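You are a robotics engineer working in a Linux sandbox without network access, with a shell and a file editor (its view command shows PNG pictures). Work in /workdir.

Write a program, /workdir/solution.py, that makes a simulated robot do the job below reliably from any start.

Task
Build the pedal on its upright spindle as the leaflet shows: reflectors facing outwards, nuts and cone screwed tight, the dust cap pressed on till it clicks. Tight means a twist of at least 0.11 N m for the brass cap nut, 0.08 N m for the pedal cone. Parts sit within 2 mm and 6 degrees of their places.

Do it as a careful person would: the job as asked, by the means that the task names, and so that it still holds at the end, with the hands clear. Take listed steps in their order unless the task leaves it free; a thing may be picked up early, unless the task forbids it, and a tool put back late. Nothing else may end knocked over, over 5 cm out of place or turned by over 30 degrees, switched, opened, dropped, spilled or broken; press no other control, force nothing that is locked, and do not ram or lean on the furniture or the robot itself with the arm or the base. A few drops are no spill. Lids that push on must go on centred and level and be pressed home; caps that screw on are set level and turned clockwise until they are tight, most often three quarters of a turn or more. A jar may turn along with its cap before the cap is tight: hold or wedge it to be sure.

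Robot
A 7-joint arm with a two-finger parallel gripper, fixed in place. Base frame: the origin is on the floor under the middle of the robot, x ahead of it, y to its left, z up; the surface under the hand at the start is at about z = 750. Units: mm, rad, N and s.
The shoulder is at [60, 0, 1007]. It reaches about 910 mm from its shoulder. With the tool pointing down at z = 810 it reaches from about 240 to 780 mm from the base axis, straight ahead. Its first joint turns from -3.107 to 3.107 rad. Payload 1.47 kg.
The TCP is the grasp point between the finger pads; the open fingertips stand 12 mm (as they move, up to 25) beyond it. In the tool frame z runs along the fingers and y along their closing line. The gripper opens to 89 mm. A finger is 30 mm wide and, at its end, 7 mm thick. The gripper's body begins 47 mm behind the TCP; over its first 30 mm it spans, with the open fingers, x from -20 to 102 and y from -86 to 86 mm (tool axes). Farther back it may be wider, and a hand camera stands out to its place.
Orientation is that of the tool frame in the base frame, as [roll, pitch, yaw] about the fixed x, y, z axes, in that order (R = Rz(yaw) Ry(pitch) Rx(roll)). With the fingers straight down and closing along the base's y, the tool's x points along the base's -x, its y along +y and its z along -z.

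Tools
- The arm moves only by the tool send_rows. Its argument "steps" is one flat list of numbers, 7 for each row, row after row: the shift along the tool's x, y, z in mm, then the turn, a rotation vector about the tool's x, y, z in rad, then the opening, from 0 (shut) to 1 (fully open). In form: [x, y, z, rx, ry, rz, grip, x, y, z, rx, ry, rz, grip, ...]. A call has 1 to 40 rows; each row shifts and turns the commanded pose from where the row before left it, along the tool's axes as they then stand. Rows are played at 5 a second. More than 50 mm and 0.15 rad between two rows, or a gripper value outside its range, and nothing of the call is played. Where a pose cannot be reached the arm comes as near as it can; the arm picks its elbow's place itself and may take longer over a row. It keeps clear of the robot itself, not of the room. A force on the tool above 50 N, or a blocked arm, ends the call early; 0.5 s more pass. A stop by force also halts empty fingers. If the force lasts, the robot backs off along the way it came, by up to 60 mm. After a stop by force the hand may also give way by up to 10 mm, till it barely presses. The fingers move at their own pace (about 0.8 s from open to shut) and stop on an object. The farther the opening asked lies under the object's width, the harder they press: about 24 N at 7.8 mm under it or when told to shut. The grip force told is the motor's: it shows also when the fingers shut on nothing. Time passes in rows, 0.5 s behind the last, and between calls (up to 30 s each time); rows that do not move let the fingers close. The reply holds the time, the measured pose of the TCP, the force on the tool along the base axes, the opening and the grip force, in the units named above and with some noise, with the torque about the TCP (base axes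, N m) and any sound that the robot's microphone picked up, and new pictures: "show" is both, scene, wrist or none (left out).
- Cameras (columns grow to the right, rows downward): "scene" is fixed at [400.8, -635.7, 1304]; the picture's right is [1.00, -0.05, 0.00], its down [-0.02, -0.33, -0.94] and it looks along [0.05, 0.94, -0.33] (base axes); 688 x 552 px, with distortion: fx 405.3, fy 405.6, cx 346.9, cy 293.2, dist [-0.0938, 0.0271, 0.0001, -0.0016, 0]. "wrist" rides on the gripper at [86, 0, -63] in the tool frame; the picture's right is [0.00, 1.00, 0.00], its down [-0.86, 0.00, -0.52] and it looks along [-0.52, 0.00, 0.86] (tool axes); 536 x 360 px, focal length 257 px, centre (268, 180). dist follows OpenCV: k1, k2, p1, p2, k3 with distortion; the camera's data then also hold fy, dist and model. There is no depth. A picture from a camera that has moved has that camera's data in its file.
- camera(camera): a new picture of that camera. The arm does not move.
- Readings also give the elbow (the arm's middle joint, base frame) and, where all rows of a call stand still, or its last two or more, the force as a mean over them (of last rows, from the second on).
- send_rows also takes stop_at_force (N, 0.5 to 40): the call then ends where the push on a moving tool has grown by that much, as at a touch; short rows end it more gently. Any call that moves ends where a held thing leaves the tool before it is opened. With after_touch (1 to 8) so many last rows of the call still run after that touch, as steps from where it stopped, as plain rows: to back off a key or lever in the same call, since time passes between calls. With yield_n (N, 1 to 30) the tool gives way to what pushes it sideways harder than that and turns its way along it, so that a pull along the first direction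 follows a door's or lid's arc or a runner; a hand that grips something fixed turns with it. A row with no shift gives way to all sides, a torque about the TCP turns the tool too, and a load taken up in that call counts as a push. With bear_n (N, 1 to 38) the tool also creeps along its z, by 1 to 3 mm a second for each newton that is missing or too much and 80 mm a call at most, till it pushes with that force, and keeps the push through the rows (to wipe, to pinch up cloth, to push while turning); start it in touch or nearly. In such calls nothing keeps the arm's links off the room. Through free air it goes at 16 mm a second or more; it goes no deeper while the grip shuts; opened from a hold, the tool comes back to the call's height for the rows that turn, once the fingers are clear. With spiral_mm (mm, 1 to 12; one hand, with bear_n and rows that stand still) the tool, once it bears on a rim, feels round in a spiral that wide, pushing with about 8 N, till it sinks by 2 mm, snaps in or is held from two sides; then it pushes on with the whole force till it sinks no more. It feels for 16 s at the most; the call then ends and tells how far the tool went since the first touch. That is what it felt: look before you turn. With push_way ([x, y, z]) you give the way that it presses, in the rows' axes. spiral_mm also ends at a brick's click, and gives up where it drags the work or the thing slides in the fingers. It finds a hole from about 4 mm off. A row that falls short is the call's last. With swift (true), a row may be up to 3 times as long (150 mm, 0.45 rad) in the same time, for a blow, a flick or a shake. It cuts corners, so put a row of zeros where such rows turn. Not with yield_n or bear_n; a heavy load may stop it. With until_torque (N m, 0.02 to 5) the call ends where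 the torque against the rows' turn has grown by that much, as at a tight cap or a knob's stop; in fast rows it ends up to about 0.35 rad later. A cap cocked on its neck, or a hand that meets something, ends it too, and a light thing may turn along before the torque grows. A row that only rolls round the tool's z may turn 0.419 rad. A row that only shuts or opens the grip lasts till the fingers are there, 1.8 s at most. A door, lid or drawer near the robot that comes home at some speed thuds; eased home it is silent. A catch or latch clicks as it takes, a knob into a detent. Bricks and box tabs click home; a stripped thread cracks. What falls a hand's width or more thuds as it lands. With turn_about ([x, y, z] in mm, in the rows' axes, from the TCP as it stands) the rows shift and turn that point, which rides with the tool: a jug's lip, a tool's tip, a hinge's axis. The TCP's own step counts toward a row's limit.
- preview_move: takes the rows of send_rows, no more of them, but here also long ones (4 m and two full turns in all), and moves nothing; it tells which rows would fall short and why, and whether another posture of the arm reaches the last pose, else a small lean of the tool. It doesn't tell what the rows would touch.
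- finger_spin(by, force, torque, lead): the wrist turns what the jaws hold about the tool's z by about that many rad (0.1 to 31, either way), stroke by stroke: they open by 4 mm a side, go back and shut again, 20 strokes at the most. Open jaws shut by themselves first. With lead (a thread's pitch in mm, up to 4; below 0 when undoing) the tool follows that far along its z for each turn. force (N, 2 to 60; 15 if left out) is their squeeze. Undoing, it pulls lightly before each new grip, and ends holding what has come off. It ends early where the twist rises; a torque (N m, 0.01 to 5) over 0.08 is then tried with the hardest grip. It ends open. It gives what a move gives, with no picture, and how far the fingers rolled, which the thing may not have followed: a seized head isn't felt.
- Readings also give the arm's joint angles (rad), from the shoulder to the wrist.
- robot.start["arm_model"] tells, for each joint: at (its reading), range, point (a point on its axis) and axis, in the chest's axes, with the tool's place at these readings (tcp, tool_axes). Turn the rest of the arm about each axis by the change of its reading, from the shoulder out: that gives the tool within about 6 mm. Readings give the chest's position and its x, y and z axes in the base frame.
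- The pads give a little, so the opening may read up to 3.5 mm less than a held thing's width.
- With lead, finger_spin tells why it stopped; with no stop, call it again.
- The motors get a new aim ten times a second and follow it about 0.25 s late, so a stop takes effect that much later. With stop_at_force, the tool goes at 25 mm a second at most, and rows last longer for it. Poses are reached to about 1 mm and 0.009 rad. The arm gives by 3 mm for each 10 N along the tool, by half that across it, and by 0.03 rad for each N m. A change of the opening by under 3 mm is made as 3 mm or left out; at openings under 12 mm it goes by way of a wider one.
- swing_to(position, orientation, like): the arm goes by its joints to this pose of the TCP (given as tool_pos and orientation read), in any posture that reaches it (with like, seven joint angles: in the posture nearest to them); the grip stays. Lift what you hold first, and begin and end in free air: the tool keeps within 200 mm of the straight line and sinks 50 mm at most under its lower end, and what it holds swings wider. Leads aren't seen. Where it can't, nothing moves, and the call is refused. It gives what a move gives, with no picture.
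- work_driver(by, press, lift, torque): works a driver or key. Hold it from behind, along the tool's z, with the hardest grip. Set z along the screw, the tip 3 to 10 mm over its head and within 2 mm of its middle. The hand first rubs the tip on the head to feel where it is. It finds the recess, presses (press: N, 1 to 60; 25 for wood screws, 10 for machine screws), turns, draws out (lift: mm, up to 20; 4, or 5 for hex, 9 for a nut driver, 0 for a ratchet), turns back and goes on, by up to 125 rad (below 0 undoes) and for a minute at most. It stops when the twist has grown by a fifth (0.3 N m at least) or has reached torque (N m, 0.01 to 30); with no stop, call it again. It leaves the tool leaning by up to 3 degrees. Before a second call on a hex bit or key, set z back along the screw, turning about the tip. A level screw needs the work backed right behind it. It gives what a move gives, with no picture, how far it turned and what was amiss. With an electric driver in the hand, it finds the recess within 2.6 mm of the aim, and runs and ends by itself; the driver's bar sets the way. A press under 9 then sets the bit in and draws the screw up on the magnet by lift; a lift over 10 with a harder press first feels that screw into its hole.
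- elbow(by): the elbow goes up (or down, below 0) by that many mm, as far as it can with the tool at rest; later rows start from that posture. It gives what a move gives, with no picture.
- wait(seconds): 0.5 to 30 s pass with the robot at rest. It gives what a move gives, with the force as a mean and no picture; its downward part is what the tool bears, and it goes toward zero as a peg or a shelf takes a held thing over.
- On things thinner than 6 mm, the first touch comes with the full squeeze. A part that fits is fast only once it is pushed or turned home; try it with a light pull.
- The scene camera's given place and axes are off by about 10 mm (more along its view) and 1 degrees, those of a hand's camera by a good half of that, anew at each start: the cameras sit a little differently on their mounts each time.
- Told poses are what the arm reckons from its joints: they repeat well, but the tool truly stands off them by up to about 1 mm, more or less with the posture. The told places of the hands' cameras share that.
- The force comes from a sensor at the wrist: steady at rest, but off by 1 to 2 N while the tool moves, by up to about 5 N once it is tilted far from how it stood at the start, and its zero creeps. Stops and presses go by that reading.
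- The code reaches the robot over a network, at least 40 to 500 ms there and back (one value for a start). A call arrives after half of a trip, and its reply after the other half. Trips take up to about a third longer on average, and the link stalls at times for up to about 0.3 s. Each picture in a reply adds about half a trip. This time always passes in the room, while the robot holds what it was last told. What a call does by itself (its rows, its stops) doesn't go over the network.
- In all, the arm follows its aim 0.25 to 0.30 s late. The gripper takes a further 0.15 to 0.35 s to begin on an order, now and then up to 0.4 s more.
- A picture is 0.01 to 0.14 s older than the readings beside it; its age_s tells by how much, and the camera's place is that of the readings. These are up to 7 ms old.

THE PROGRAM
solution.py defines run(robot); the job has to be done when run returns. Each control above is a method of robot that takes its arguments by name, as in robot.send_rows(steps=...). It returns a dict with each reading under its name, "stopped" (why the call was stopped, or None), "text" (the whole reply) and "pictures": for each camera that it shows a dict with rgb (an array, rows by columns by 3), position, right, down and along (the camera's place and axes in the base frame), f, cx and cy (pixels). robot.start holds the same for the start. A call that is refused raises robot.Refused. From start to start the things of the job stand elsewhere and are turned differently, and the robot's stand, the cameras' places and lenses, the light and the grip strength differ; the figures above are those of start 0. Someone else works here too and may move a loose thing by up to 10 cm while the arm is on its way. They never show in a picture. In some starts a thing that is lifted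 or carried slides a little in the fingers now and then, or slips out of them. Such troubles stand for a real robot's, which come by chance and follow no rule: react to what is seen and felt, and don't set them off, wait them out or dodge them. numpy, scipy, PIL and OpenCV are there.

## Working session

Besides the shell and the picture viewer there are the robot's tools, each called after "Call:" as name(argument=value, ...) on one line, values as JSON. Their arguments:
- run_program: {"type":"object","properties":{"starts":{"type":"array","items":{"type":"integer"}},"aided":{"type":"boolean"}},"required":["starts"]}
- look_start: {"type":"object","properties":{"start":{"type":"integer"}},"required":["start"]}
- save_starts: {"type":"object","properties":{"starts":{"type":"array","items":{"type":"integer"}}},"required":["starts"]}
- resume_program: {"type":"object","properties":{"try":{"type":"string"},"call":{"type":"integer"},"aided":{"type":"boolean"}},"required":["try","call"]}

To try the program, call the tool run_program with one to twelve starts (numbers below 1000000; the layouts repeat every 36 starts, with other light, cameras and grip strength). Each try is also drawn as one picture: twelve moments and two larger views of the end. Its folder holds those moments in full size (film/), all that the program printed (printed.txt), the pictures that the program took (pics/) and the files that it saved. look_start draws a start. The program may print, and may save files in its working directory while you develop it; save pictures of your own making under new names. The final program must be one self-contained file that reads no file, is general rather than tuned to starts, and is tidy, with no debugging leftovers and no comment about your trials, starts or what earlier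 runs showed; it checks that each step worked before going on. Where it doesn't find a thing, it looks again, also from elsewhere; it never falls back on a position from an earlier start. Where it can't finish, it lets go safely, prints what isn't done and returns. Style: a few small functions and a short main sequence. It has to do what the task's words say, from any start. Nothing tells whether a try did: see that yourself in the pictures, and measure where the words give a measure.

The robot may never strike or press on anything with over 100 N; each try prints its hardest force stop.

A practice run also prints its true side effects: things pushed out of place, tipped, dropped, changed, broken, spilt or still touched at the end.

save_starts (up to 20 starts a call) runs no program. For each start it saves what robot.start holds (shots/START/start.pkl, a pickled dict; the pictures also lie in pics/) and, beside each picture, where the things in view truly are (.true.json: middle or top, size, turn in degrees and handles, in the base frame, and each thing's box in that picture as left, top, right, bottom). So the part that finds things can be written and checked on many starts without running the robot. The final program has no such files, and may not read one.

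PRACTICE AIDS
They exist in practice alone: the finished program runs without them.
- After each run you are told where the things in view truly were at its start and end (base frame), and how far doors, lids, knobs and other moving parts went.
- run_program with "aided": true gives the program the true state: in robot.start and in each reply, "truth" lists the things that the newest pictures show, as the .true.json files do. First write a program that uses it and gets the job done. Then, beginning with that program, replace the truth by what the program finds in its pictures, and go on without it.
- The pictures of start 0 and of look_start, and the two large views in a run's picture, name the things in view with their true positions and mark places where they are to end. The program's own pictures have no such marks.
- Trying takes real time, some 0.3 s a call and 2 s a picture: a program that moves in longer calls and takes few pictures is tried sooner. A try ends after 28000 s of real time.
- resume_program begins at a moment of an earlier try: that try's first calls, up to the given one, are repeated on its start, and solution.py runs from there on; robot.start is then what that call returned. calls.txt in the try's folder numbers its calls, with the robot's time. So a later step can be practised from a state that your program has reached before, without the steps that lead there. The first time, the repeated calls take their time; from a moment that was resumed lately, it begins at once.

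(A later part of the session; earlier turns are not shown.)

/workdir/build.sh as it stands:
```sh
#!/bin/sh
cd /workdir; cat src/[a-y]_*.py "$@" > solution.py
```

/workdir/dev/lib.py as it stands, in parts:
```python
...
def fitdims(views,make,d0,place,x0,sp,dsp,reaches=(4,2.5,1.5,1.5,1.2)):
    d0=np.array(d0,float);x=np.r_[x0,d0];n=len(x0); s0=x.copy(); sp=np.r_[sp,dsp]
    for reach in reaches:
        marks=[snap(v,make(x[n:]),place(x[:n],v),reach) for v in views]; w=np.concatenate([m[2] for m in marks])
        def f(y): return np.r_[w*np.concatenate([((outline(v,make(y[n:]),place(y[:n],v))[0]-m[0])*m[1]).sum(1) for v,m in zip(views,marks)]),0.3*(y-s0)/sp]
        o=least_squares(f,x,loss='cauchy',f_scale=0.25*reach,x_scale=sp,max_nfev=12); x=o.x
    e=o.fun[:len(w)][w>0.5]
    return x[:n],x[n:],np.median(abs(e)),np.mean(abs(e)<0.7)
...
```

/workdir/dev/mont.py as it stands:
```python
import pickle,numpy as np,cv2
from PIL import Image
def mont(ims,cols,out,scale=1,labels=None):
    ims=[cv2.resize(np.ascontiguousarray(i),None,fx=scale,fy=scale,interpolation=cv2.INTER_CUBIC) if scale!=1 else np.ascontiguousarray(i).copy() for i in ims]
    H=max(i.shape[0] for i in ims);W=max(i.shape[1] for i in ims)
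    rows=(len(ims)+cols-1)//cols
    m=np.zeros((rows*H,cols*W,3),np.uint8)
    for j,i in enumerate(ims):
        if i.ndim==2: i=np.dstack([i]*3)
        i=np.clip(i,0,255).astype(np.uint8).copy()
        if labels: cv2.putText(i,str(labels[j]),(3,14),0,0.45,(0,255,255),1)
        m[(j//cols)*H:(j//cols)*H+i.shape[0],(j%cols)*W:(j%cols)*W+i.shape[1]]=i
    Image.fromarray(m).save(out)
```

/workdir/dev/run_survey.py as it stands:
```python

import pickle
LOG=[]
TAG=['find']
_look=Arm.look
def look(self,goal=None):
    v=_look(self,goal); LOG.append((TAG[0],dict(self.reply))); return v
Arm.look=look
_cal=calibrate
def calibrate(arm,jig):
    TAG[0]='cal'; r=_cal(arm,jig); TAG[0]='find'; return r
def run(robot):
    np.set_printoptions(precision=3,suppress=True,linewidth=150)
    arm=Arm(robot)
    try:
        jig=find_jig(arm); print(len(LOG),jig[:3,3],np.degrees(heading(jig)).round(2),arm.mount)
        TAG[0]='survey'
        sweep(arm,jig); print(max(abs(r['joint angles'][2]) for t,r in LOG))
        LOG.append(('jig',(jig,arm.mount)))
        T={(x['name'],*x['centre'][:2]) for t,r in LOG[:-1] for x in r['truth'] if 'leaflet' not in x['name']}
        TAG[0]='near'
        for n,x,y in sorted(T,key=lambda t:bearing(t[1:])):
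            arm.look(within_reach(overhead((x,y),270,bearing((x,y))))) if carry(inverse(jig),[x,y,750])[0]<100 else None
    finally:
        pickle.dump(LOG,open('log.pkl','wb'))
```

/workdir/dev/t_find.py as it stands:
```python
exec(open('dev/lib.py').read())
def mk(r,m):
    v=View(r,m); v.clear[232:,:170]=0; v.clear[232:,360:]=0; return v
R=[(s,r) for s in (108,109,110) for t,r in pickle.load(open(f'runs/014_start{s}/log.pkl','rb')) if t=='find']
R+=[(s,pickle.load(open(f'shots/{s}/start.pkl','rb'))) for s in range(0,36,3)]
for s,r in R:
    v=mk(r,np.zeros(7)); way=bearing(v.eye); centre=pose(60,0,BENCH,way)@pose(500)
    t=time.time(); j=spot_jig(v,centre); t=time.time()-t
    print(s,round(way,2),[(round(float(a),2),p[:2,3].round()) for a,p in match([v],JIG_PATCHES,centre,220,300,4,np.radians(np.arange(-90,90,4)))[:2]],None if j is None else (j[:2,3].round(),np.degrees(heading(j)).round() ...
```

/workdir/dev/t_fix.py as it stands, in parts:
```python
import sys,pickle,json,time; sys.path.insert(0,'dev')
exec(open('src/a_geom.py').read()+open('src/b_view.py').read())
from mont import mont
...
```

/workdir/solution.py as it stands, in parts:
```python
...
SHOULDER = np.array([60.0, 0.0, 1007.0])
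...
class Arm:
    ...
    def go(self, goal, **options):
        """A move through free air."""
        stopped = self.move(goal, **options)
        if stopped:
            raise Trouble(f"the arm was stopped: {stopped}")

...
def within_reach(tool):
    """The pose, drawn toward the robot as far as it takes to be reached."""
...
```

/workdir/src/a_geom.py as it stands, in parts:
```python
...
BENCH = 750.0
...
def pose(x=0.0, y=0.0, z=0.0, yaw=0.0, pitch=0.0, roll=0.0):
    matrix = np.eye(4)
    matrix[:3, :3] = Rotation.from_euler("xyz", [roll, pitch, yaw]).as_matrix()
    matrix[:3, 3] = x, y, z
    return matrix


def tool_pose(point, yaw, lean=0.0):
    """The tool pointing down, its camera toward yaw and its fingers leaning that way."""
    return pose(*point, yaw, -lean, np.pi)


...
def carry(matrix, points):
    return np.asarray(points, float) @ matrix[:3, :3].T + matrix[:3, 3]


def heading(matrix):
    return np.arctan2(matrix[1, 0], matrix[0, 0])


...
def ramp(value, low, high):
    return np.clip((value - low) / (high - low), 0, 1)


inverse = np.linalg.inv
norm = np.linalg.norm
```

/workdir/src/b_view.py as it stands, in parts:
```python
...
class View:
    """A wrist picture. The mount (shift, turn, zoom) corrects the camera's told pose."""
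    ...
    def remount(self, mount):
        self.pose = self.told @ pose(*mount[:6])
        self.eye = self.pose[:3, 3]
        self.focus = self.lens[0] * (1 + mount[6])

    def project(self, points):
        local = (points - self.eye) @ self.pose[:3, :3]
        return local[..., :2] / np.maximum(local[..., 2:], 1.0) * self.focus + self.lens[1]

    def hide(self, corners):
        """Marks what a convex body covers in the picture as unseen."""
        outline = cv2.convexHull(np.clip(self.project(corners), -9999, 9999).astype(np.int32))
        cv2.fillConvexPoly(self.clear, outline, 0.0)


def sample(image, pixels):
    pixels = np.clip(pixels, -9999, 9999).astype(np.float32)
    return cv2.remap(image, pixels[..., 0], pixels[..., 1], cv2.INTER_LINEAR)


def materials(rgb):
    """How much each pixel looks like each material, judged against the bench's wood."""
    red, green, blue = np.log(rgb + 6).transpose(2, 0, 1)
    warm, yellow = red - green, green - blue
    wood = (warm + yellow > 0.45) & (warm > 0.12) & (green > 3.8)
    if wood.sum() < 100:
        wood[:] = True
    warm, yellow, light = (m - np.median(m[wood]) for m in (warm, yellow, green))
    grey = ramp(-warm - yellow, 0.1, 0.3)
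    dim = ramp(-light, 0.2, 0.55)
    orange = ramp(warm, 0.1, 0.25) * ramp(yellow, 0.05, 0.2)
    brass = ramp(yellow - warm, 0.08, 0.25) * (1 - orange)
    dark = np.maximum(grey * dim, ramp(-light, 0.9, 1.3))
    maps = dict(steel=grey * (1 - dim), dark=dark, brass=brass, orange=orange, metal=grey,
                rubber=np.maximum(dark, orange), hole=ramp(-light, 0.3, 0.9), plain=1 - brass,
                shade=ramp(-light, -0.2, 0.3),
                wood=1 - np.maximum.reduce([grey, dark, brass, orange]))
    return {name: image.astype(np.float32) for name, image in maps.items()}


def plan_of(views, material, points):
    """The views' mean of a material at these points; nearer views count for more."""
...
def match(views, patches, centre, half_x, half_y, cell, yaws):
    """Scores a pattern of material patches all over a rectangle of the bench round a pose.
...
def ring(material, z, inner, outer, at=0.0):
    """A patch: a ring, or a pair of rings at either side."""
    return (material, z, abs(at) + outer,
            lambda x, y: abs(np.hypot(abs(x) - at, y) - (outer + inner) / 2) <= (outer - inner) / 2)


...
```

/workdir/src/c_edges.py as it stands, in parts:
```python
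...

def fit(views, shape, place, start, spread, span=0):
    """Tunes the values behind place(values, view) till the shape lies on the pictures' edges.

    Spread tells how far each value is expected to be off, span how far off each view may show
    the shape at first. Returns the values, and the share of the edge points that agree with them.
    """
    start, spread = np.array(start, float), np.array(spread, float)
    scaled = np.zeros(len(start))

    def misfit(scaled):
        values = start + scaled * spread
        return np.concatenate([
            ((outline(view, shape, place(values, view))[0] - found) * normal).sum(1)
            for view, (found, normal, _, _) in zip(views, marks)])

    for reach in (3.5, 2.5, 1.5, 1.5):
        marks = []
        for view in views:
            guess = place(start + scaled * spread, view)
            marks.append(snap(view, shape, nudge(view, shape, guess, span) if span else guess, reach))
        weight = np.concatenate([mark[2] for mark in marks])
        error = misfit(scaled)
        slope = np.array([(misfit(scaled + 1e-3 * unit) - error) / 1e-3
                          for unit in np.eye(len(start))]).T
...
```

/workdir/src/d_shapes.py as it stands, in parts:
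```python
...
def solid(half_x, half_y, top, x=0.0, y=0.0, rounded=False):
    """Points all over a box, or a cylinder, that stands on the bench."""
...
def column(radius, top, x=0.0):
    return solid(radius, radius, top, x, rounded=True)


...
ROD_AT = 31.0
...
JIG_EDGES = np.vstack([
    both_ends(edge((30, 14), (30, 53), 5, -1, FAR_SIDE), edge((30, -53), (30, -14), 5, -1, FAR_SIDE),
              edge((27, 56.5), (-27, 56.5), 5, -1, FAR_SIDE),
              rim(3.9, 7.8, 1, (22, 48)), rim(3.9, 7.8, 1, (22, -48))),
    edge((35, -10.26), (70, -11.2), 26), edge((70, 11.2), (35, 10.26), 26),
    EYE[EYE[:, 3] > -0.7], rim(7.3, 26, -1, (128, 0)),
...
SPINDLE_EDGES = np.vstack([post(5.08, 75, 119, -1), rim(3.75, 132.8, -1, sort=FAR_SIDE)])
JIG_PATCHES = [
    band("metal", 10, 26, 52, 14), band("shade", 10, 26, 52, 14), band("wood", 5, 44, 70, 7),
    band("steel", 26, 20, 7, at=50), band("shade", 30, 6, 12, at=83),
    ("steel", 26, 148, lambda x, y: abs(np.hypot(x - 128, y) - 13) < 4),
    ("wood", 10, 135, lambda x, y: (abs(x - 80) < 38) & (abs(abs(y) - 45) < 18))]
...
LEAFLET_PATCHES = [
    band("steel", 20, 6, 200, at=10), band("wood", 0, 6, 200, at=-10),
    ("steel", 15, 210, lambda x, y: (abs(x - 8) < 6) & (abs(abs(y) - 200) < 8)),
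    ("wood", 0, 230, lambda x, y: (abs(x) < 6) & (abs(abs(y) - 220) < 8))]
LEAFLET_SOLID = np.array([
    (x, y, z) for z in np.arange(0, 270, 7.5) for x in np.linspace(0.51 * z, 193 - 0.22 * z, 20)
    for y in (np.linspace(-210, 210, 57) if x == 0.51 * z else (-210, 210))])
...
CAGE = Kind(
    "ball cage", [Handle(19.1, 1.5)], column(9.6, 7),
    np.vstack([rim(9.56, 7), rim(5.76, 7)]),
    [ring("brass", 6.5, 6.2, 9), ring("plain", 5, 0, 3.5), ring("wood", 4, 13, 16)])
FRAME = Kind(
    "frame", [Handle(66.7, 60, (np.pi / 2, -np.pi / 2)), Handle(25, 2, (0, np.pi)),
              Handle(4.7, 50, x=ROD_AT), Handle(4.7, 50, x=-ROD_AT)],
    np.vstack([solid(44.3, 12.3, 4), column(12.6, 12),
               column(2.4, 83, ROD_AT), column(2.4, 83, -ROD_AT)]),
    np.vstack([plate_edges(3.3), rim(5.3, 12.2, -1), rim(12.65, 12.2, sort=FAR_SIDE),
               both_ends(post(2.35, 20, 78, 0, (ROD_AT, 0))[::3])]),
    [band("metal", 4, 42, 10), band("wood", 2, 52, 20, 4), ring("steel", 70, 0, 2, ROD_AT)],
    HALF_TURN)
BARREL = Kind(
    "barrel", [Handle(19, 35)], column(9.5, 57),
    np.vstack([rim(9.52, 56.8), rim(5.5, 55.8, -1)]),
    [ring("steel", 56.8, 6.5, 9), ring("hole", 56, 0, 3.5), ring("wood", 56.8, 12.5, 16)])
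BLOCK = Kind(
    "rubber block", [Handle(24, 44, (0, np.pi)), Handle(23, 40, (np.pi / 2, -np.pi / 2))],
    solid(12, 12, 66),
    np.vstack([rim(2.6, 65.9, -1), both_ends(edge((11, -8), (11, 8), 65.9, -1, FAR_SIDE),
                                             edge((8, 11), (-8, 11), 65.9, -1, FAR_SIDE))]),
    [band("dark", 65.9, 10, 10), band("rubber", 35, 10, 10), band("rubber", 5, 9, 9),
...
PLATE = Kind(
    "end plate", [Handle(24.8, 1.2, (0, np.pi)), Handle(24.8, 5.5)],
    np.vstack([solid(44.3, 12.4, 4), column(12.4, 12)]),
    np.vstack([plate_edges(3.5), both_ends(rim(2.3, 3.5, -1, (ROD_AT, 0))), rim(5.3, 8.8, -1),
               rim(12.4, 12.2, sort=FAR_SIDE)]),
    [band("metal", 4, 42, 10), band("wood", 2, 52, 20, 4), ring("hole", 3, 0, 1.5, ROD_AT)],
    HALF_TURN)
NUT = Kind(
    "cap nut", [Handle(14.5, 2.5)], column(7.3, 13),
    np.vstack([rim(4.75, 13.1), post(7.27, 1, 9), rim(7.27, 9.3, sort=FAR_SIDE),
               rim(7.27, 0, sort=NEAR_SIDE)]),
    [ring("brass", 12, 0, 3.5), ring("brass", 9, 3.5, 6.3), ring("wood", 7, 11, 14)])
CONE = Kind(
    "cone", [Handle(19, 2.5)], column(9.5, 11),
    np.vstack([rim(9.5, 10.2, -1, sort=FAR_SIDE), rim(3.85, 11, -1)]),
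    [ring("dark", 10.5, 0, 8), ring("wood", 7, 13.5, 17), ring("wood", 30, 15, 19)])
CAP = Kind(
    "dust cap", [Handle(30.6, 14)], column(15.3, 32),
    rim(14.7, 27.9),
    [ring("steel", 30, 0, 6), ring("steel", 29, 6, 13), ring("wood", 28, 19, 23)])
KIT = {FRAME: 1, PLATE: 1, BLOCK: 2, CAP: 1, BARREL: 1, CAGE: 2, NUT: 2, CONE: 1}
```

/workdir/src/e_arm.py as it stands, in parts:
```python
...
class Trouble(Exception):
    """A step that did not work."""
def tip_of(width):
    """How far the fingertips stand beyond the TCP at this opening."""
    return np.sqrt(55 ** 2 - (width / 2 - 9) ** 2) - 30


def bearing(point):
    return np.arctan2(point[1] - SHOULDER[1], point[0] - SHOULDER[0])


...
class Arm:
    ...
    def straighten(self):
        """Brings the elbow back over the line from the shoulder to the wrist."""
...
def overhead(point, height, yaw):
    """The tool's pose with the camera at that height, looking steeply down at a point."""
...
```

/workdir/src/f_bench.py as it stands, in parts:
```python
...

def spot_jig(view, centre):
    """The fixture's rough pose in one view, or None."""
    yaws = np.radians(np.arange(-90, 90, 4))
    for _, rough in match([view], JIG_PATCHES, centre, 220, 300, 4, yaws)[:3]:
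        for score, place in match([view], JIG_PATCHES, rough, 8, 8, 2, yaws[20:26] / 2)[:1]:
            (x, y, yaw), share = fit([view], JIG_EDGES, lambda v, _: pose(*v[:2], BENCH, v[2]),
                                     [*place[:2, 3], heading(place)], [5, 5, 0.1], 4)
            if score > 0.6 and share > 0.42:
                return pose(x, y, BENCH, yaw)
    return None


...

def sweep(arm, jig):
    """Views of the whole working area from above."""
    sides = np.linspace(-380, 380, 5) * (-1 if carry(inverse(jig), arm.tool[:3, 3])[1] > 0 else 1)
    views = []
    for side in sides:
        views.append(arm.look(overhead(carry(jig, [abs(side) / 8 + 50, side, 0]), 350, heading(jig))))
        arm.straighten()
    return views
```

```bash
cd /workdir && python3 - <<'E'
s=open('src/f_bench.py').read()
a=s.index('def spot_jig'); b=s.index('def sweep')
s=s[:a]+'''def mounted_jig(values, view):
    """The values are the fixture's x, y, z and yaw, and then the camera's mount."""
    view.remount(values[4:])
    return pose(*values[:4])


def spot_jig(view, centre):
    """Rough values for the fixture and the mount from one view, or None."""
    yaws = np.radians(np.arange(-90, 90, 4))
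    for _, rough in match([view], JIG_PATCHES, centre, 220, 300, 4, yaws)[:3]:
        for score, place in match([view], JIG_PATCHES, rough, 8, 8, 2, yaws[20:26] / 2)[:1]:
            values, share = fit([view], JIG_EDGES, mounted_jig,
                                [*place[:3, 3], heading(place), *np.zeros(7)],
                                [10, 10, 0, 0.1, 0, 0, 25, 0, 0, 0, 0], 4, (5, 4, 3, 2, 1.5))
            view.remount(np.zeros(7))
            if score > 0.65 and share > 0.45:
                return values
    return None


def calibrate(arm, values):
    """Fits the fixture and the camera's mount to views from all round the spindle."""
    spindle, yaw = pose(*values[:3]), bearing(values)
    arm.go(tool_pose(carry(spindle, [0, 0, 310]), yaw))
    arm.straighten()
    views = [arm.look(tool_pose(carry(spindle, [0, 0, z]), yaw + twist, lean)) for twist, z, lean in (
        (0, 310, 0), (0.8, 185, 0.3), (1.6, 270, 0), (1.6, 175, 0), (0, 175, 0),
        (-0.8, 195, -0.4), (-1.6, 175, 0), (-1.6, 270, 0))]
    spread = [10, 10, 1, 0.03, 8, 8, 12, 0.015, 0.015, 0.015, 0.015]
    for some in (views[0:3:2] + views[7:], views):
        values, _ = fit(some, JIG_EDGES, mounted_jig, values, spread, 18, (4, 3, 2, 1.5))
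    values[2] = BENCH
    values, share = fit(views, np.vstack([JIG_EDGES, SPINDLE_EDGES]), mounted_jig, values, spread)
    return values if share > 0.35 else None


def find_jig(arm):
    """Looks over the bench till the fixture shows, and calibrates the camera on it."""
    first = np.clip(bearing(arm.tool[:3, 3]), -0.6, 0.6)
    ways = sorted((-1.0, -0.5, 0, 0.5, 1.0), key=lambda way: abs(way - first))
    for distance, height in ((540, 420), (620, 400), (440, 400)):
        for way in ways:
            centre = pose(*SHOULDER[:2], BENCH, way) @ pose(distance)
            values = spot_jig(arm.look(overhead(centre[:2, 3], height, way)), centre)
            arm.straighten()
            values = None if values is None else calibrate(arm, values)
            if values is not None:
                arm.mount = values[4:]
                return pose(*values[:4])
    raise Trouble("the fixture was not found")


'''+s[b:]
open('src/f_bench.py','w').write(s)
s=open('src/c_edges.py').read()
s=s.replace("def fit(views, shape, place, start, spread, span=0):","def fit(views, shape, place, start, spread, span=0, reaches=(3.5, 2.5, 1.5, 1.5)):")
s=s.replace("    for reach in (3.5, 2.5, 1.5, 1.5):","    for reach in reaches:")
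open('src/c_edges.py','w').write(s)
s=open('dev/run_survey.py').read()
s=s.replace("within_reach(overhead((x,y),270,bearing((x,y))))","overhead((x,y),270,bearing((x,y)))").replace("[0]<100 else None","[0]<100 else None; arm.straighten()")
open('dev/run_survey.py','w').write(s)
s=open('dev/t_find.py').read()
s=s.replace("(j[:2,3].round(),np.degrees(heading(j)).round())","j[[0,1,3,6]]").replace("[(round(float(a),2),p[:2,3].round()) for a,p in match([v],JIG_PATCHES,centre,220,300,4,np.radians(np.arange(-90,90,4)))[:2]],","")
open('dev/t_find.py','w').write(s)
E
python3 dev/t_find.py | grep -v None; ./build.sh dev/run_survey.py
```

```text
108 0.55 [513.566 330.111   0.78    6.891] 0.7
109 0.55 [615.822  81.915   0.792  -2.556] 0.7
110 0.55 [535.149 217.153   0.781  16.178] 0.7
110 -0.0 [536.833 221.299   0.781  18.521] 0.7
110 0.55 [535.102 218.021   0.779  17.978] 0.8
110 0.55 [535.192 216.677   0.781  18.082] 0.7
110 -0.0 [536.713 220.497   0.782  19.149] 0.7
0 0.91 [509.869 321.28    0.788   7.135] 0.7
6 -0.54 [442.706 -82.221   0.001   7.8  ] 0.7
12 -0.73 [ 435.49  -226.521    0.002   -1.712] 0.7
18 0.61 [540.521 296.493   0.782  -0.177] 0.7
21 1.32 [440.366 313.977   0.779  -4.475] 0.7
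33 0.89 [471.639 289.592   0.79   -0.945] 0.7
```

Call:
run_program(starts=[110,111,119,123,125,128], aided=true)

```text
start 110: the program ran to its end; ended at 55 s after 28 calls; force stops 0; side effects: none; picture: runs/015_start110/film.png
truly, at the start (base frame, mm): pedal ball cage middle [419.0, 311.0, 753.0], turned 28.0 degrees; pedal frame middle [345.0, 386.0, 791.0], turned -4.0 degrees; pedal barrel middle [598.0, 155.0, 778.0], turned 89.0 degrees; rubber pedal block middle [438.0, 376.0, 783.0], turned -164.0 degrees; rubber pedal block middle [553.0, 285.0, 783.0], turned -178.0 degrees; pedal end plate middle [695.0, 148.0, 756.0], turned 143.0 degrees; pedal ball cage middle [592.0, 323.0, 753.0], turned -123.0 degrees; brass cap nut middle [667.0, 36.0, 756.0], turned 120.0 degrees; brass cap nut middle [717.0, 67.0, 756.0], turned -32.0 degrees; pedal cone middle [751.0, -64.0, 755.0], turned 15.0 degrees; pedal dust cap middle [626.0, 221.0, 766.0], turned -31.0 degrees
truly, at the end (base frame, mm): pedal ball cage middle [419.0, 311.0, 753.0], turned 28.0 degrees; pedal frame middle [345.0, 386.0, 791.0], turned -4.0 degrees; rubber pedal block middle [438.0, 376.0, 783.0], turned -164.0 degrees; rubber pedal block middle [553.0, 285.0, 783.0], turned -178.0 degrees; pedal end plate middle [695.0, 148.0, 756.0], turned 143.0 degrees; pedal ball cage middle [592.0, 323.0, 753.0], turned -123.0 degrees; pedal dust cap middle [626.0, 221.0, 766.0], turned -31.0 degrees; pedal leaflet middle [734.0, 377.0, 883.0], turned -48.0 degrees
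truly, parts that move: light switch rocker turns from -7 (shut) to 7 (open) degrees: 7 at the start, 7 to 7 on the way, 7 at the end
9 [544.207 219.125 749.123] 44.95 [ 1.743 -7.756 16.924 -0.004  0.003  0.003  0.001]
0.37

start 111: the program ran to its end; ended at 66 s after 28 calls; force stops 0; side effects: none; picture: runs/015_start111/film.png
truly, at the start (base frame, mm): pedal ball cage middle [442.0, 385.0, 753.0], turned -121.0 degrees; pedal frame middle [369.0, 643.0, 791.0], turned 158.0 degrees; pedal barrel middle [329.0, 425.0, 778.0], turned -94.0 degrees; rubber pedal block middle [473.0, 417.0, 783.0], turned 72.0 degrees; rubber pedal block middle [391.0, 362.0, 783.0], turned 6.0 degrees; pedal end plate middle [436.0, 214.0, 756.0], turned -87.0 degrees; pedal ball cage middle [646.0, 336.0, 753.0], turned 177.0 degrees; brass cap nut middle [551.0, 163.0, 756.0], turned -33.0 degrees; brass cap nut middle [801.0, 6.0, 756.0], turned -87.0 degrees; pedal cone middle [570.0, 342.0, 755.0], turned -117.0 degrees; pedal dust cap middle [583.0, 274.0, 766.0], turned 146.0 degrees
truly, at the end (base frame, mm): pedal ball cage middle [442.0, 385.0, 753.0], turned -121.0 degrees; pedal frame middle [369.0, 643.0, 791.0], turned 158.0 degrees; pedal barrel middle [329.0, 425.0, 778.0], turned -94.0 degrees; rubber pedal block middle [473.0, 417.0, 783.0], turned 72.0 degrees; rubber pedal block middle [391.0, 362.0, 783.0], turned 6.0 degrees; pedal end plate middle [436.0, 214.0, 756.0], turned -87.0 degrees; brass cap nut middle [551.0, 163.0, 756.0], turned -33.0 degrees; brass cap nut middle [801.0, 6.0, 756.0], turned -87.0 degrees; pedal cone middle [570.0, 342.0, 755.0], turned -117.0 degrees; pedal dust cap middle [583.0,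 274.0, 766.0], turned 146.0 degrees; pedal leaflet middle [701.0, 488.0, 883.0], turned -46.0 degrees
truly, parts that move: light switch rocker turns from -7 (shut) to 7 (open) degrees: 7 at the start, 7 to 7 on the way, 7 at the end
9 [509.44  325.675 750.146] 45.01 [ 1.349  0.135 -3.702  0.009 -0.     0.     0.003]
0.651

start 119: the program ran to its end; ended at 65 s after 29 calls; force stops 0; side effects: none; picture: runs/015_start119/film.png
truly, at the start (base frame, mm): pedal ball cage middle [583.0, -108.0, 753.0], turned -91.0 degrees; pedal frame middle [262.0, -440.0, 791.0], turned -109.0 degrees; pedal barrel middle [397.0, -467.0, 778.0], turned -121.0 degrees; rubber pedal block middle [329.0, -230.0, 783.0], turned -47.0 degrees; rubber pedal block middle [289.0, 29.0, 783.0], turned -37.0 degrees; pedal end plate middle [267.0, -665.0, 756.0], turned -109.0 degrees; pedal ball cage middle [433.0, -341.0, 753.0], turned -169.0 degrees; brass cap nut middle [332.0, -596.0, 756.0], turned 58.0 degrees; brass cap nut middle [263.0, -559.0, 756.0], turned -126.0 degrees; pedal cone middle [320.0, -533.0, 755.0], turned 133.0 degrees; pedal dust cap middle [479.0, -695.0, 766.0], turned 36.0 degrees
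truly, at the end (base frame, mm): pedal ball cage middle [583.0, -108.0, 753.0], turned -91.0 degrees; pedal frame middle [262.0, -440.0, 791.0], turned -109.0 degrees; pedal barrel middle [397.0, -467.0, 778.0], turned -121.0 degrees; rubber pedal block middle [329.0, -230.0, 783.0], turned -47.0 degrees; rubber pedal block middle [289.0, 29.0, 783.0], turned -37.0 degrees; pedal end plate middle [267.0, -665.0, 756.0], turned -109.0 degrees; pedal ball cage middle [433.0, -341.0, 753.0], turned -169.0 degrees; brass cap nut middle [332.0, -596.0, 756.0], turned 58.0 degrees; brass cap nut middle [263.0, -559.0, 756.0], turned -126.0 degrees; pedal cone middle [320.0, -533.0, 755.0], turned 133.0 degrees; pedal dust cap middle [479.0, -695.0, 766.0], turned 36.0 degrees
10 [ 390.775 -379.88   749.683] -0.1 [ -1.922  -3.012 -11.839  -0.003   0.002  -0.002   0.002]
0.377

start 123: the program ran to its end; ended at 54 s after 26 calls; force stops 0; side effects: none; picture: runs/015_start123/film.png
truly, at the start (base frame, mm): pedal ball cage middle [165.0, 572.0, 753.0], turned 170.0 degrees; pedal frame middle [544.0, 390.0, 791.0], turned -150.0 degrees; pedal barrel middle [359.0, 627.0, 778.0], turned 153.0 degrees; rubber pedal block middle [361.0, 498.0, 783.0], turned -5.0 degrees; rubber pedal block middle [291.0, 472.0, 783.0], turned 89.0 degrees; pedal end plate middle [449.0, 259.0, 756.0], turned 131.0 degrees; pedal ball cage middle [482.0, 339.0, 753.0], turned -9.0 degrees; brass cap nut middle [713.0, 455.0, 756.0], turned -38.0 degrees; brass cap nut middle [468.0, 508.0, 756.0], turned 165.0 degrees; pedal cone middle [578.0, 351.0, 755.0], turned -62.0 degrees; pedal dust cap middle [586.0, 237.0, 766.0], turned -105.0 degrees
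truly, at the end (base frame, mm): pedal ball cage middle [165.0, 572.0, 753.0], turned 170.0 degrees; pedal frame middle [544.0, 390.0, 791.0], turned -150.0 degrees; pedal barrel middle [359.0, 627.0, 778.0], turned 153.0 degrees; rubber pedal block middle [361.0, 498.0, 783.0], turned -5.0 degrees; rubber pedal block middle [291.0, 472.0, 783.0], turned 89.0 degrees; pedal end plate middle [449.0, 259.0, 756.0], turned 131.0 degrees; pedal ball cage middle [482.0, 339.0, 753.0], turned -9.0 degrees; brass cap nut middle [713.0, 455.0, 756.0], turned -38.0 degrees; brass cap nut middle [468.0, 508.0, 756.0], turned 165.0 degrees; pedal cone middle [578.0, 351.0, 755.0], turned -62.0 degrees; pedal dust cap middle [586.0, 237.0, 766.0], turned -105.0 degrees; pedal leaflet middle [574.0, 666.0, 883.0], turned -40.0 degrees
9 [473.598 432.942 749.656] 45.02 [  0.445   1.44  -10.457   0.001   0.005   0.004  -0.001]
0.3

start 125: the program ran to its end; ended at 73 s after 31 calls; force stops 0; side effects: none; picture: runs/015_start125/film.png
truly, at the start (base frame, mm): pedal ball cage middle [489.0, 150.0, 753.0], turned -13.0 degrees; pedal frame middle [468.0, -90.0, 791.0], turned -94.0 degrees; pedal barrel middle [622.0, -90.0, 778.0], turned 135.0 degrees; rubber pedal block middle [525.0, 6.0, 783.0], turned -144.0 degrees; rubber pedal block middle [548.0, -50.0, 783.0], turned 161.0 degrees; pedal end plate middle [767.0, -430.0, 756.0], turned 118.0 degrees; pedal ball cage middle [452.0, -273.0, 753.0], turned -84.0 degrees; brass cap nut middle [475.0, -2.0, 756.0], turned -14.0 degrees; brass cap nut middle [613.0, -168.0, 756.0], turned 138.0 degrees; pedal cone middle [495.0, -381.0, 755.0], turned -80.0 degrees; pedal dust cap middle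 [517.0, -226.0, 766.0], turned -28.0 degrees
truly, at the end (base frame, mm): pedal ball cage middle [489.0, 150.0, 753.0], turned -13.0 degrees; pedal frame middle [468.0, -90.0, 791.0], turned -94.0 degrees; pedal barrel middle [622.0, -90.0, 778.0], turned 135.0 degrees; rubber pedal block middle [525.0, 6.0, 783.0], turned -144.0 degrees; rubber pedal block middle [548.0, -50.0, 783.0], turned 161.0 degrees; pedal end plate middle [767.0, -430.0, 756.0], turned 118.0 degrees; pedal ball cage middle [452.0, -273.0, 753.0], turned -84.0 degrees; brass cap nut middle [475.0, -2.0, 756.0], turned -14.0 degrees; brass cap nut middle [613.0, -168.0, 756.0], turned 138.0 degrees; pedal cone middle [495.0, -381.0, 755.0], turned -80.0 degrees; pedal dust cap middle [517.0, -226.0, 766.0], turned -28.0 degrees; pedal leaflet middle [785.0, -96.0, 883.0], turned -91.0 degrees
truly, parts that move: light switch rocker turns from -7 (shut) to 7 (open) degrees: 7 at the start, 7 to 7 on the way, 7 at the end
12 [ 540.471 -129.727  750.362] -0.77 [ 2.191 -3.444 -3.455  0.009  0.006 -0.001 -0.003]
0.531

start 128: the program ran to its end; ended at 71 s after 31 calls; force stops 0; side effects: none; picture: runs/015_start128/film.png
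truly, at the start (base frame, mm): pedal frame middle [389.0, 331.0, 791.0], turned -123.0 degrees; pedal barrel middle [363.0, 568.0, 778.0], turned -130.0 degrees; rubber pedal block middle [554.0, 331.0, 783.0], turned 68.0 degrees; rubber pedal block middle [543.0, 485.0, 783.0], turned 56.0 degrees; pedal end plate middle [548.0, 16.0, 756.0], turned 62.0 degrees; pedal ball cage middle [556.0, 176.0, 753.0], turned -78.0 degrees; brass cap nut middle [362.0, -69.0, 756.0], turned 49.0 degrees; brass cap nut middle [413.0, 143.0, 756.0], turned 66.0 degrees; pedal cone middle [497.0, 155.0, 755.0], turned 77.0 degrees; pedal dust cap middle [361.0, 23.0, 766.0], turned 63.0 degrees
truly, at the end (base frame, mm): pedal frame middle [389.0, 331.0, 791.0], turned -123.0 degrees; pedal barrel middle [363.0, 568.0, 778.0], turned -130.0 degrees; rubber pedal block middle [554.0, 331.0, 783.0], turned 68.0 degrees; rubber pedal block middle [543.0, 485.0, 783.0], turned 56.0 degrees; pedal end plate middle [548.0, 16.0, 756.0], turned 62.0 degrees; pedal ball cage middle [556.0, 176.0, 753.0], turned -78.0 degrees; brass cap nut middle [362.0, -69.0, 756.0], turned 49.0 degrees; brass cap nut middle [413.0, 143.0, 756.0], turned 66.0 degrees; pedal cone middle [497.0, 155.0, 755.0], turned 77.0 degrees; pedal dust cap middle [361.0, 23.0, 766.0], turned 63.0 degrees
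9 [491.048 220.102 750.504] 0.14 [-2.703 -1.79   0.339  0.001 -0.     0.005  0.004]
0.492
```

```bash
cd /workdir && cat >> dev/lib.py <<'E'
NAMES={'pedal ball cage':CAGE,'pedal frame':FRAME,'pedal barrel':BARREL,'rubber pedal block':BLOCK,'pedal end plate':PLATE,'brass cap nut':NUT,'pedal cone':CONE,'pedal dust cap':CAP}
def mk(r,m):
    v=View(r,m); v.tool=pose(*r['tool_pos'],*r['orientation'][::-1]); half=r['opening']/2; tip=tip_of(2*half)
    for side in (-1, 1):
        v.hide(carry(v.tool, [(x, side * y, z) for x in (-16, 16) for y, z in ((half + 1, tip + 1), (half + 9, tip + 1), (half + 1, -45), (half + 20, -45))]))
    return v
def load(f):
    L=pickle.load(open(f,'rb')); jig,m=[r for t,r in L if t=='jig'][0]
    T={(x['name'],*x['centre'][:2],x['yaw']) for t,r in L if t!='jig' for x in r.get('truth',[]) if x['name'] in NAMES or 'leaflet' in x['name']}
    return L,jig,m,T
E
cat >> src/f_bench.py <<'E'


def find_leaflet(views, jig):
    """The pose of the middle of the leaflet's foot."""
    found = match(views, LEAFLET_PATCHES, jig @ pose(155), 60, 200, 3, np.radians(np.arange(-9, 10)))
    if not found or found[0][0] < 0.6:
        raise Trouble("the leaflet was not found")
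    return found[0][1]
E
cat > dev/t_det.py <<'E'
exec(open('dev/lib.py').read())
np.set_printoptions(precision=2)
for f in sorted(glob.glob('runs/015*/log.pkl')):
    L,jig,m,T=load(f)
    V=[mk(r,m) for t,r in L if t=='survey']
    F=match(V,LEAFLET_PATCHES,jig@pose(155),60,200,3,np.radians(np.arange(-9,10))); leaf=F[0][1]
    tl=[x for x in T if 'leaflet' in x[0]]
    print(f,F[0][0],carry(inverse(jig),leaf[:3,3]),np.degrees(heading(leaf)).round(),[(carry(inverse(leaf),[*x[1:3],750]),x[3]+90) for x in tl])
    for v in V:
        v.hide(carry(leaf,LEAFLET_SOLID[::7]))
    for k in KIT:
        t=time.time()
        F=match(V,k.patches,jig@pose(35),225,520,2,k.turns)
        def who(p):
            d=min([(norm(p[:2,3]-x[1:3]),x[0]) for x in T])
            return f'{d[1].split()[-1]}{d[0]:.0f}' if d[0]<30 else str(carry(inverse(jig),p[:3,3])[:2].round().astype(int))
        print('  ',k.name,round(time.time()-t,1),' '.join(f'{s:.2f}:{who(p)}' for s,p in F[:KIT[k]+3]))
E
python3 dev/t_det.py
```

```text
runs/015_start110/log.pkl 0.9684275 [144. -16.   0.] 42.0 [(array([102.05,  -1.  ,   0.88]), 42.0)]
   frame 1.3 0.93:frame1 0.85:plate3 0.76:plate29 0.73:plate27
   end plate 1.2 0.70:[16 44] 0.69:[76  8] 0.67:block25 0.63:[-14 -54]
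   rubber block 0.8 0.88:block2 0.78:block5 0.48:[-3  7] 0.46:[19 37] 0.42:[  9 -39]
   dust cap 0.1 0.99:cap2 0.80:plate27 0.79:plate24 0.72:[  3 235]
   barrel 0.1 0.90:barrel2 0.53:[-144 -500] 0.50:cap24 0.49:[-184 -500]
   ball cage 0.1 0.84:cage1 0.59:nut1 0.55:nut9 0.54:cage12 0.54:cage13
   cap nut 0.1 1.00:nut1 0.84:cage1 0.76:cage5 0.60:nut5 0.55:[-188 -490]
   cone 0.1 0.71:cone4 0.67:block2 0.64:block12 0.57:block16
runs/015_start111/log.pkl 0.9674693 [150. -19.   0.] 44.0 [(array([100.24,   0.01,  -0.15]), 44.0)]
   frame 1.2 0.97:frame3 0.78:plate26 0.77:plate8 0.76:plate28
   end plate 1.2 0.69:block24 0.68:[74 -8] 0.61:[-14  60] 0.61:[98  6]
   rubber block 0.8 0.83:block1 0.82:block1 0.47:[-3  7] 0.45:[23 37] 0.42:[  5 -39]
   dust cap 0.1 0.97:cap2 0.84:frame27 0.79:[135 291] 0.79:frame21
   barrel 0.1 0.98:barrel2 0.54:[-148 -506] 0.51:frame6 0.50:[-190 -506]
   ball cage 0.1 0.72:cage1 0.55:nut9 0.55:nut10 0.54:cage13 0.54:nut8
   cap nut 0.1 1.00:nut0 0.99:nut2 0.82:cage2 0.81:cage1 0.37:[ 204 -512]
   cone 0.1 0.69:cone3 0.63:block12 0.61:[-85 137] 0.60:block11
runs/015_start119/log.pkl 0.9582583 [150.  -1.   0.] -2.0 [(array([99.26,  0.77,  0.32]), -2.0)]
   frame 1.2 0.95:frame1 0.78:frame24 0.70:plate15 0.68:plate10
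   end plate 1.2 0.64:cage30 0.61:plate27 0.61:[106  -4] 0.60:[-12 -24]
   rubber block 0.8 0.89:block2 0.82:block2 0.55:[-133  415] 0.47:[-3  7] 0.42:[  5 -41]
   dust cap 0.1 1.00:cap0 0.87:[-101 -253] 0.83:plate19 0.78:[-107  -35]
   barrel 0.1 0.89:barrel2 0.47:[-160 -512] 0.46:frame30 0.45:block9
   ball cage 0.1 0.92:cage0 0.66:cage1 0.54:nut7 0.54:cage14 0.53:nut9
   cap nut 0.1 0.99:nut2 0.98:nut1 0.75:cage6 0.74:cage5 0.54:[-190 -384]
   cone 0.1 0.67:[-91 185] 0.66:cone4 0.61:[-147  421] 0.61:[-143  405]
runs/015_start123/log.pkl 0.9566338 [138.  86.   0.] 50.0 [(array([98.12, -0.82,  0.34]), 50.0)]
   frame 1.2 0.90:plate10 0.85:plate16 0.83:plate2 0.83:frame1
   end plate 1.2 0.63:[22 12] 0.62:[100   8] 0.60:[-12  22] 0.60:[118  -2]
   rubber block 0.8 0.86:block4 0.79:block5 0.47:[-5  1] 0.41:[17 37] 0.37:[  5 -37]
   dust cap 0.1 1.00:cap2 0.78:plate27 0.76:plate23 0.76:[-123 -133]
   barrel 0.1 0.85:barrel2 0.55:[-150 -508] 0.51:block7 0.50:[-170 -508]
   ball cage 0.1 0.56:cage13 0.55:cage15 0.55:nut8 0.53:nut9 0.53:cage14
   cap nut 0.1 1.00:nut2 1.00:nut1 0.86:cage2 0.82:cage2 0.37:[210 512]
   cone 0.1 0.68:cone4 0.61:block11 0.59:[-143  155] 0.58:block12
runs/015_start125/log.pkl 0.9466671 [147.  38.   0.] -2.0 [(array([97.05,  0.72, -0.36]), -1.0)]
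   frame 1.2 0.84:frame2 0.70:[-190 -430] 0.70:barrel29 0.70:[-190 -456]
   end plate 1.1 0.75:block28 0.74:block20 0.66:barrel26 0.62:block22
   rubber block 0.7 0.85:block4 0.77:block3 0.46:[-3  9] 0.42:[25 37] 0.40:[ 5 37]
   dust cap 0.1 0.98:cap2 0.79:[ 209 -273] 0.76:frame27 0.75:frame19
   barrel 0.1 0.83:barrel1 0.54:[-146 -508] 0.50:frame22 0.48:[-150   20]
   ball cage 0.1 0.56:cage10 0.55:cage12 0.54:nut7 0.53:cage14 0.51:cage13
   cap nut 0.1 0.89:nut3 0.87:nut1 0.78:cage3 0.78:cage3 0.36:[158 242]
   cone 0.1 0.66:block6 0.64:cone5 0.61:block12 0.60:block27
runs/015_start128/log.pkl 0.97186893 [159.  38.   0.] 0.0 [(array([98.05,  0.25, -0.5 ]), 0.0)]
   frame 1.2 0.95:frame1 0.76:plate2 0.69:[-190  518] 0.68:[-190  190]
   end plate 1.2 0.66:[ 78 -14] 0.65:[22 12] 0.62:[-14  52] 0.61:[98 14]
   rubber block 0.7 0.90:block2 0.90:block2 0.47:[ 25 -35] 0.47:[-1 -9] 0.44:[  5 -31]
   dust cap 0.1 0.99:cap2 0.76:plate27 0.76:[53  1] 0.75:frame15
   barrel 0.1 0.98:barrel1 0.47:[72 16] 0.46:[94 14] 0.46:[-144 -342]
   ball cage 0.1 0.78:cage1 0.65:cage1 0.57:cage13 0.57:cage13 0.54:nut8
   cap nut 0.1 0.98:nut1 0.97:nut1 0.81:cage10 0.78:cage1 0.37:[200 514]
   cone 0.1 0.68:block13 0.63:block23 0.58:block10 0.58:block27
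```

```bash
cd /workdir && cat > dev/t_crop.py <<'E'
exec(open('dev/lib.py').read())
rows=[]
for f in sorted(glob.glob('runs/015*/log.pkl')):
    L,jig,m,T=load(f)
    row=[]
    for n,h,R in (('pedal ball cage',7,18),('brass cap nut',11,18),('pedal cone',10.5,18),('pedal end plate',3.5,50),('pedal frame',3.5,50)):
        x=[t for t in T if t[0]==n][0]; c=np.array([x[1],x[2],750+h])
        for tag in ('survey','near'):
            V=[mk(r,m) for t,r in L if t==tag]
            a,b=np.meshgrid(np.linspace(-R,R,120),np.linspace(-R,R,120)); P=c+np.dstack([a,b,0*a])
            v=min(V,key=lambda v:norm(v.eye-c)+1000*(sample(v.clear,v.project(c[None,None]))[0,0]<0.5))
            row.append(np.clip(255*(sample(v.rgb,v.project(P))/255)**0.8,0,255))
            if tag=='survey':
                row.append(255*np.dstack([plan_of(V,k,P) for k in ('brass','steel','dark')]))
    rows.append(np.hstack(row[:14]))
mont([np.vstack(rows)],1,'pics/a.png')
E
python3 dev/t_crop.py
```

```text
(no output)
```

View /workdir/pics/a.png

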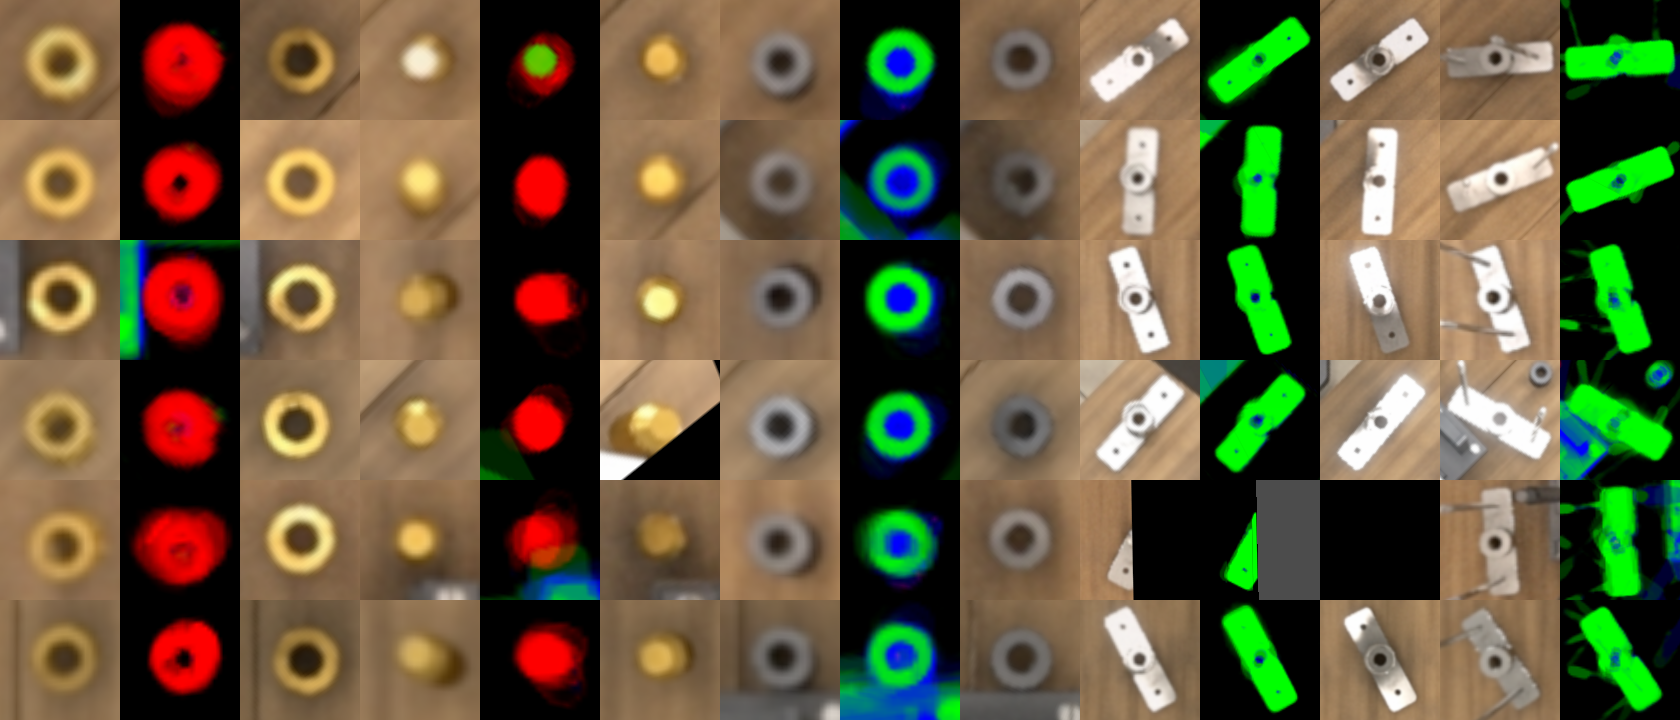

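```bash
cd /workdir && python3 - <<'E'
s=open('src/d_shapes.py').read()
s=s.replace('''[ring("brass", 6.5, 6.2, 9), ring("plain", 5, 0, 3.5), ring("wood", 4, 13, 16)]''','''[ring("brass", 6.5, 6.2, 9), ring("shade", 6, 0, 3.5), ring("light", 7, 6.2, 8.5),
     ring("wood", 4, 14, 17)]''')
s=s.replace('''[ring("brass", 12, 0, 3.5), ring("brass", 9, 3.5, 6.3), ring("wood", 7, 11, 14)]''','''[ring("light", 13, 0, 3), ring("brass", 9, 2, 6.3), ring("wood", 5, 10.5, 13)]''')
s=s.replace('''[ring("dark", 10.5, 0, 8), ring("wood", 7, 13.5, 17), ring("wood", 30, 15, 19)]''','''[ring("metal", 10.5, 4.5, 8.5), ring("hole", 10, 0, 2.5), ring("shade", 10.5, 4.5, 8.5),
     ring("wood", 6, 13.5, 17)]''')
s=s.replace('''ring("hole", 3, 0, 1.5, ROD_AT)]''','''ring("wood", 78, 0, 2, ROD_AT)]''')
s=s.replace('''ring("steel", 70, 0, 2, ROD_AT)]''','''ring("metal", 60, 0, 2, ROD_AT),
     ring("metal", 78, 0, 2, ROD_AT)]''')
open('src/d_shapes.py','w').write(s)
s=open('src/b_view.py').read()
s=s.replace("plain=1 - brass,","light=ramp(light, -0.45, -0.05),")
open('src/b_view.py','w').write(s)
s=open('dev/t_det.py').read()
s=s.replace("    print(f,F[0][0]","    print(f)\n    if 0:print(f,F[0][0]").replace("F[:KIT[k]+3]","F[:KIT[k]+2]").replace("round(time.time()-t,1),","")
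s=s.replace("    for k in KIT:","    for v in V:\n        for b in (solid(30,56.5,8),solid(17,46,42),column(5,133),solid(74,12,26,74)): v.hide(carry(jig,b))\n    for k in KIT:")
open('dev/t_det.py','w').write(s)
E
python3 dev/t_det.py
```

```text
runs/015_start110/log.pkl
   frame 0.78:plate5 0.78:[ 16 212] 0.75:frame1
   end plate 0.95:plate2 0.91:frame11 0.89:frame13
   rubber block 0.92:block4 0.88:block2 0.35:[ 5 15]
   dust cap 0.99:cap1 0.80:plate27 0.79:plate24
   barrel 0.95:barrel2 0.53:[-144 -500] 0.53:cap24
   ball cage 0.98:cage1 0.97:cage1 0.63:nut6 0.62:nut6
   cap nut 0.99:nut1 0.81:nut3 0.76:cage5 0.75:cage9
   cone 0.87:cone2 0.85:block2 0.78:block8
runs/015_start111/log.pkl
   frame 0.98:frame1 0.79:plate29 0.78:plate10
   end plate 0.88:frame3 0.80:frame18 0.77:plate24
   rubber block 0.88:block1 0.83:block1 0.37:cone16 0.35:[35 -1]
   dust cap 0.99:cap2 0.84:frame27 0.79:[135 291]
   barrel 0.98:barrel2 0.54:[-148 -506] 0.51:frame6
   ball cage 0.98:cage1 0.92:cage2 0.65:nut6 0.64:nut5
   cap nut 0.99:nut1 0.99:nut1 0.76:cage3 0.75:cage7
   cone 0.96:cone1 0.76:block3 0.65:[ 95 -19]
runs/015_start119/log.pkl
   frame 0.84:frame5 0.72:[-190   -6] 0.72:[-190 -102]
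   end plate 0.88:plate4 0.79:frame16 0.79:frame8
   rubber block 0.89:block2 0.82:block2 0.55:[-133  415] 0.35:[ 7 15]
   dust cap 1.00:cap0 0.87:[-101 -253] 0.83:plate19
   barrel 0.94:barrel2 0.47:[-160 -512] 0.46:frame30
   ball cage 0.98:cage2 0.92:cage1 0.67:nut5 0.65:nut5
   cap nut 0.99:nut1 0.97:nut2 0.73:cage9 0.68:cage7
   cone 0.83:cone2 0.70:[-189  457] 0.70:[-189  469]
runs/015_start123/log.pkl
   frame 0.93:plate3 0.87:frame1 0.74:[-190 -164]
   end plate 0.82:frame8 0.81:frame5 0.75:[  36 -106]
   rubber block 0.86:block4 0.79:block5 0.35:[ 3 17]
   dust cap 1.00:cap2 0.78:plate27 0.76:plate23
   barrel 0.85:barrel2 0.64:[ 32 -44] 0.55:[-150 -508]
   ball cage 0.97:cage2 0.96:cage3 0.62:nut9 0.61:nut6
   cap nut 0.99:nut2 0.99:nut2 0.80:cage3 0.77:cage4
   cone 0.84:cone3 0.69:block7 0.67:[93 23]
runs/015_start125/log.pkl
   frame 0.80:[ -4 108] 0.76:[-190 -430] 0.76:[-190 -454]
   end plate 0.89:frame5 0.88:frame12 0.67:block7
   rubber block 0.86:block3 0.85:block4 0.47:[23 49] 0.44:barrel20
   dust cap 0.99:cap2 0.79:[ 209 -273] 0.78:frame30
   barrel 0.87:barrel1 0.54:[-146 -508] 0.50:barrel15
   ball cage 0.91:cage2 0.89:cage2 0.61:nut7 0.56:nut6
   cap nut 0.90:nut2 0.86:nut2 0.77:cage5 0.77:cage4
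   cone 0.83:block5 0.82:cone1 0.80:block5
runs/015_start128/log.pkl
   frame 0.75:[-190  518] 0.74:[-190  190] 0.74:[-190  274]
   end plate 0.94:plate4 0.89:frame10 0.88:frame7
   rubber block 0.90:block2 0.90:block2 0.36:[ 23 -17] 0.35:[ 3 17]
   dust cap 0.99:cap2 0.76:plate27 0.75:frame15
   barrel 0.98:barrel1 0.53:cone15 0.46:[-144 -342]
   ball cage 0.97:cage1 0.96:cage2 0.68:nut4 0.65:nut6
   cap nut 0.97:nut1 0.96:nut3 0.75:cage11 0.74:cage6
   cone 0.83:cone1 0.79:block6 0.69:block6
```

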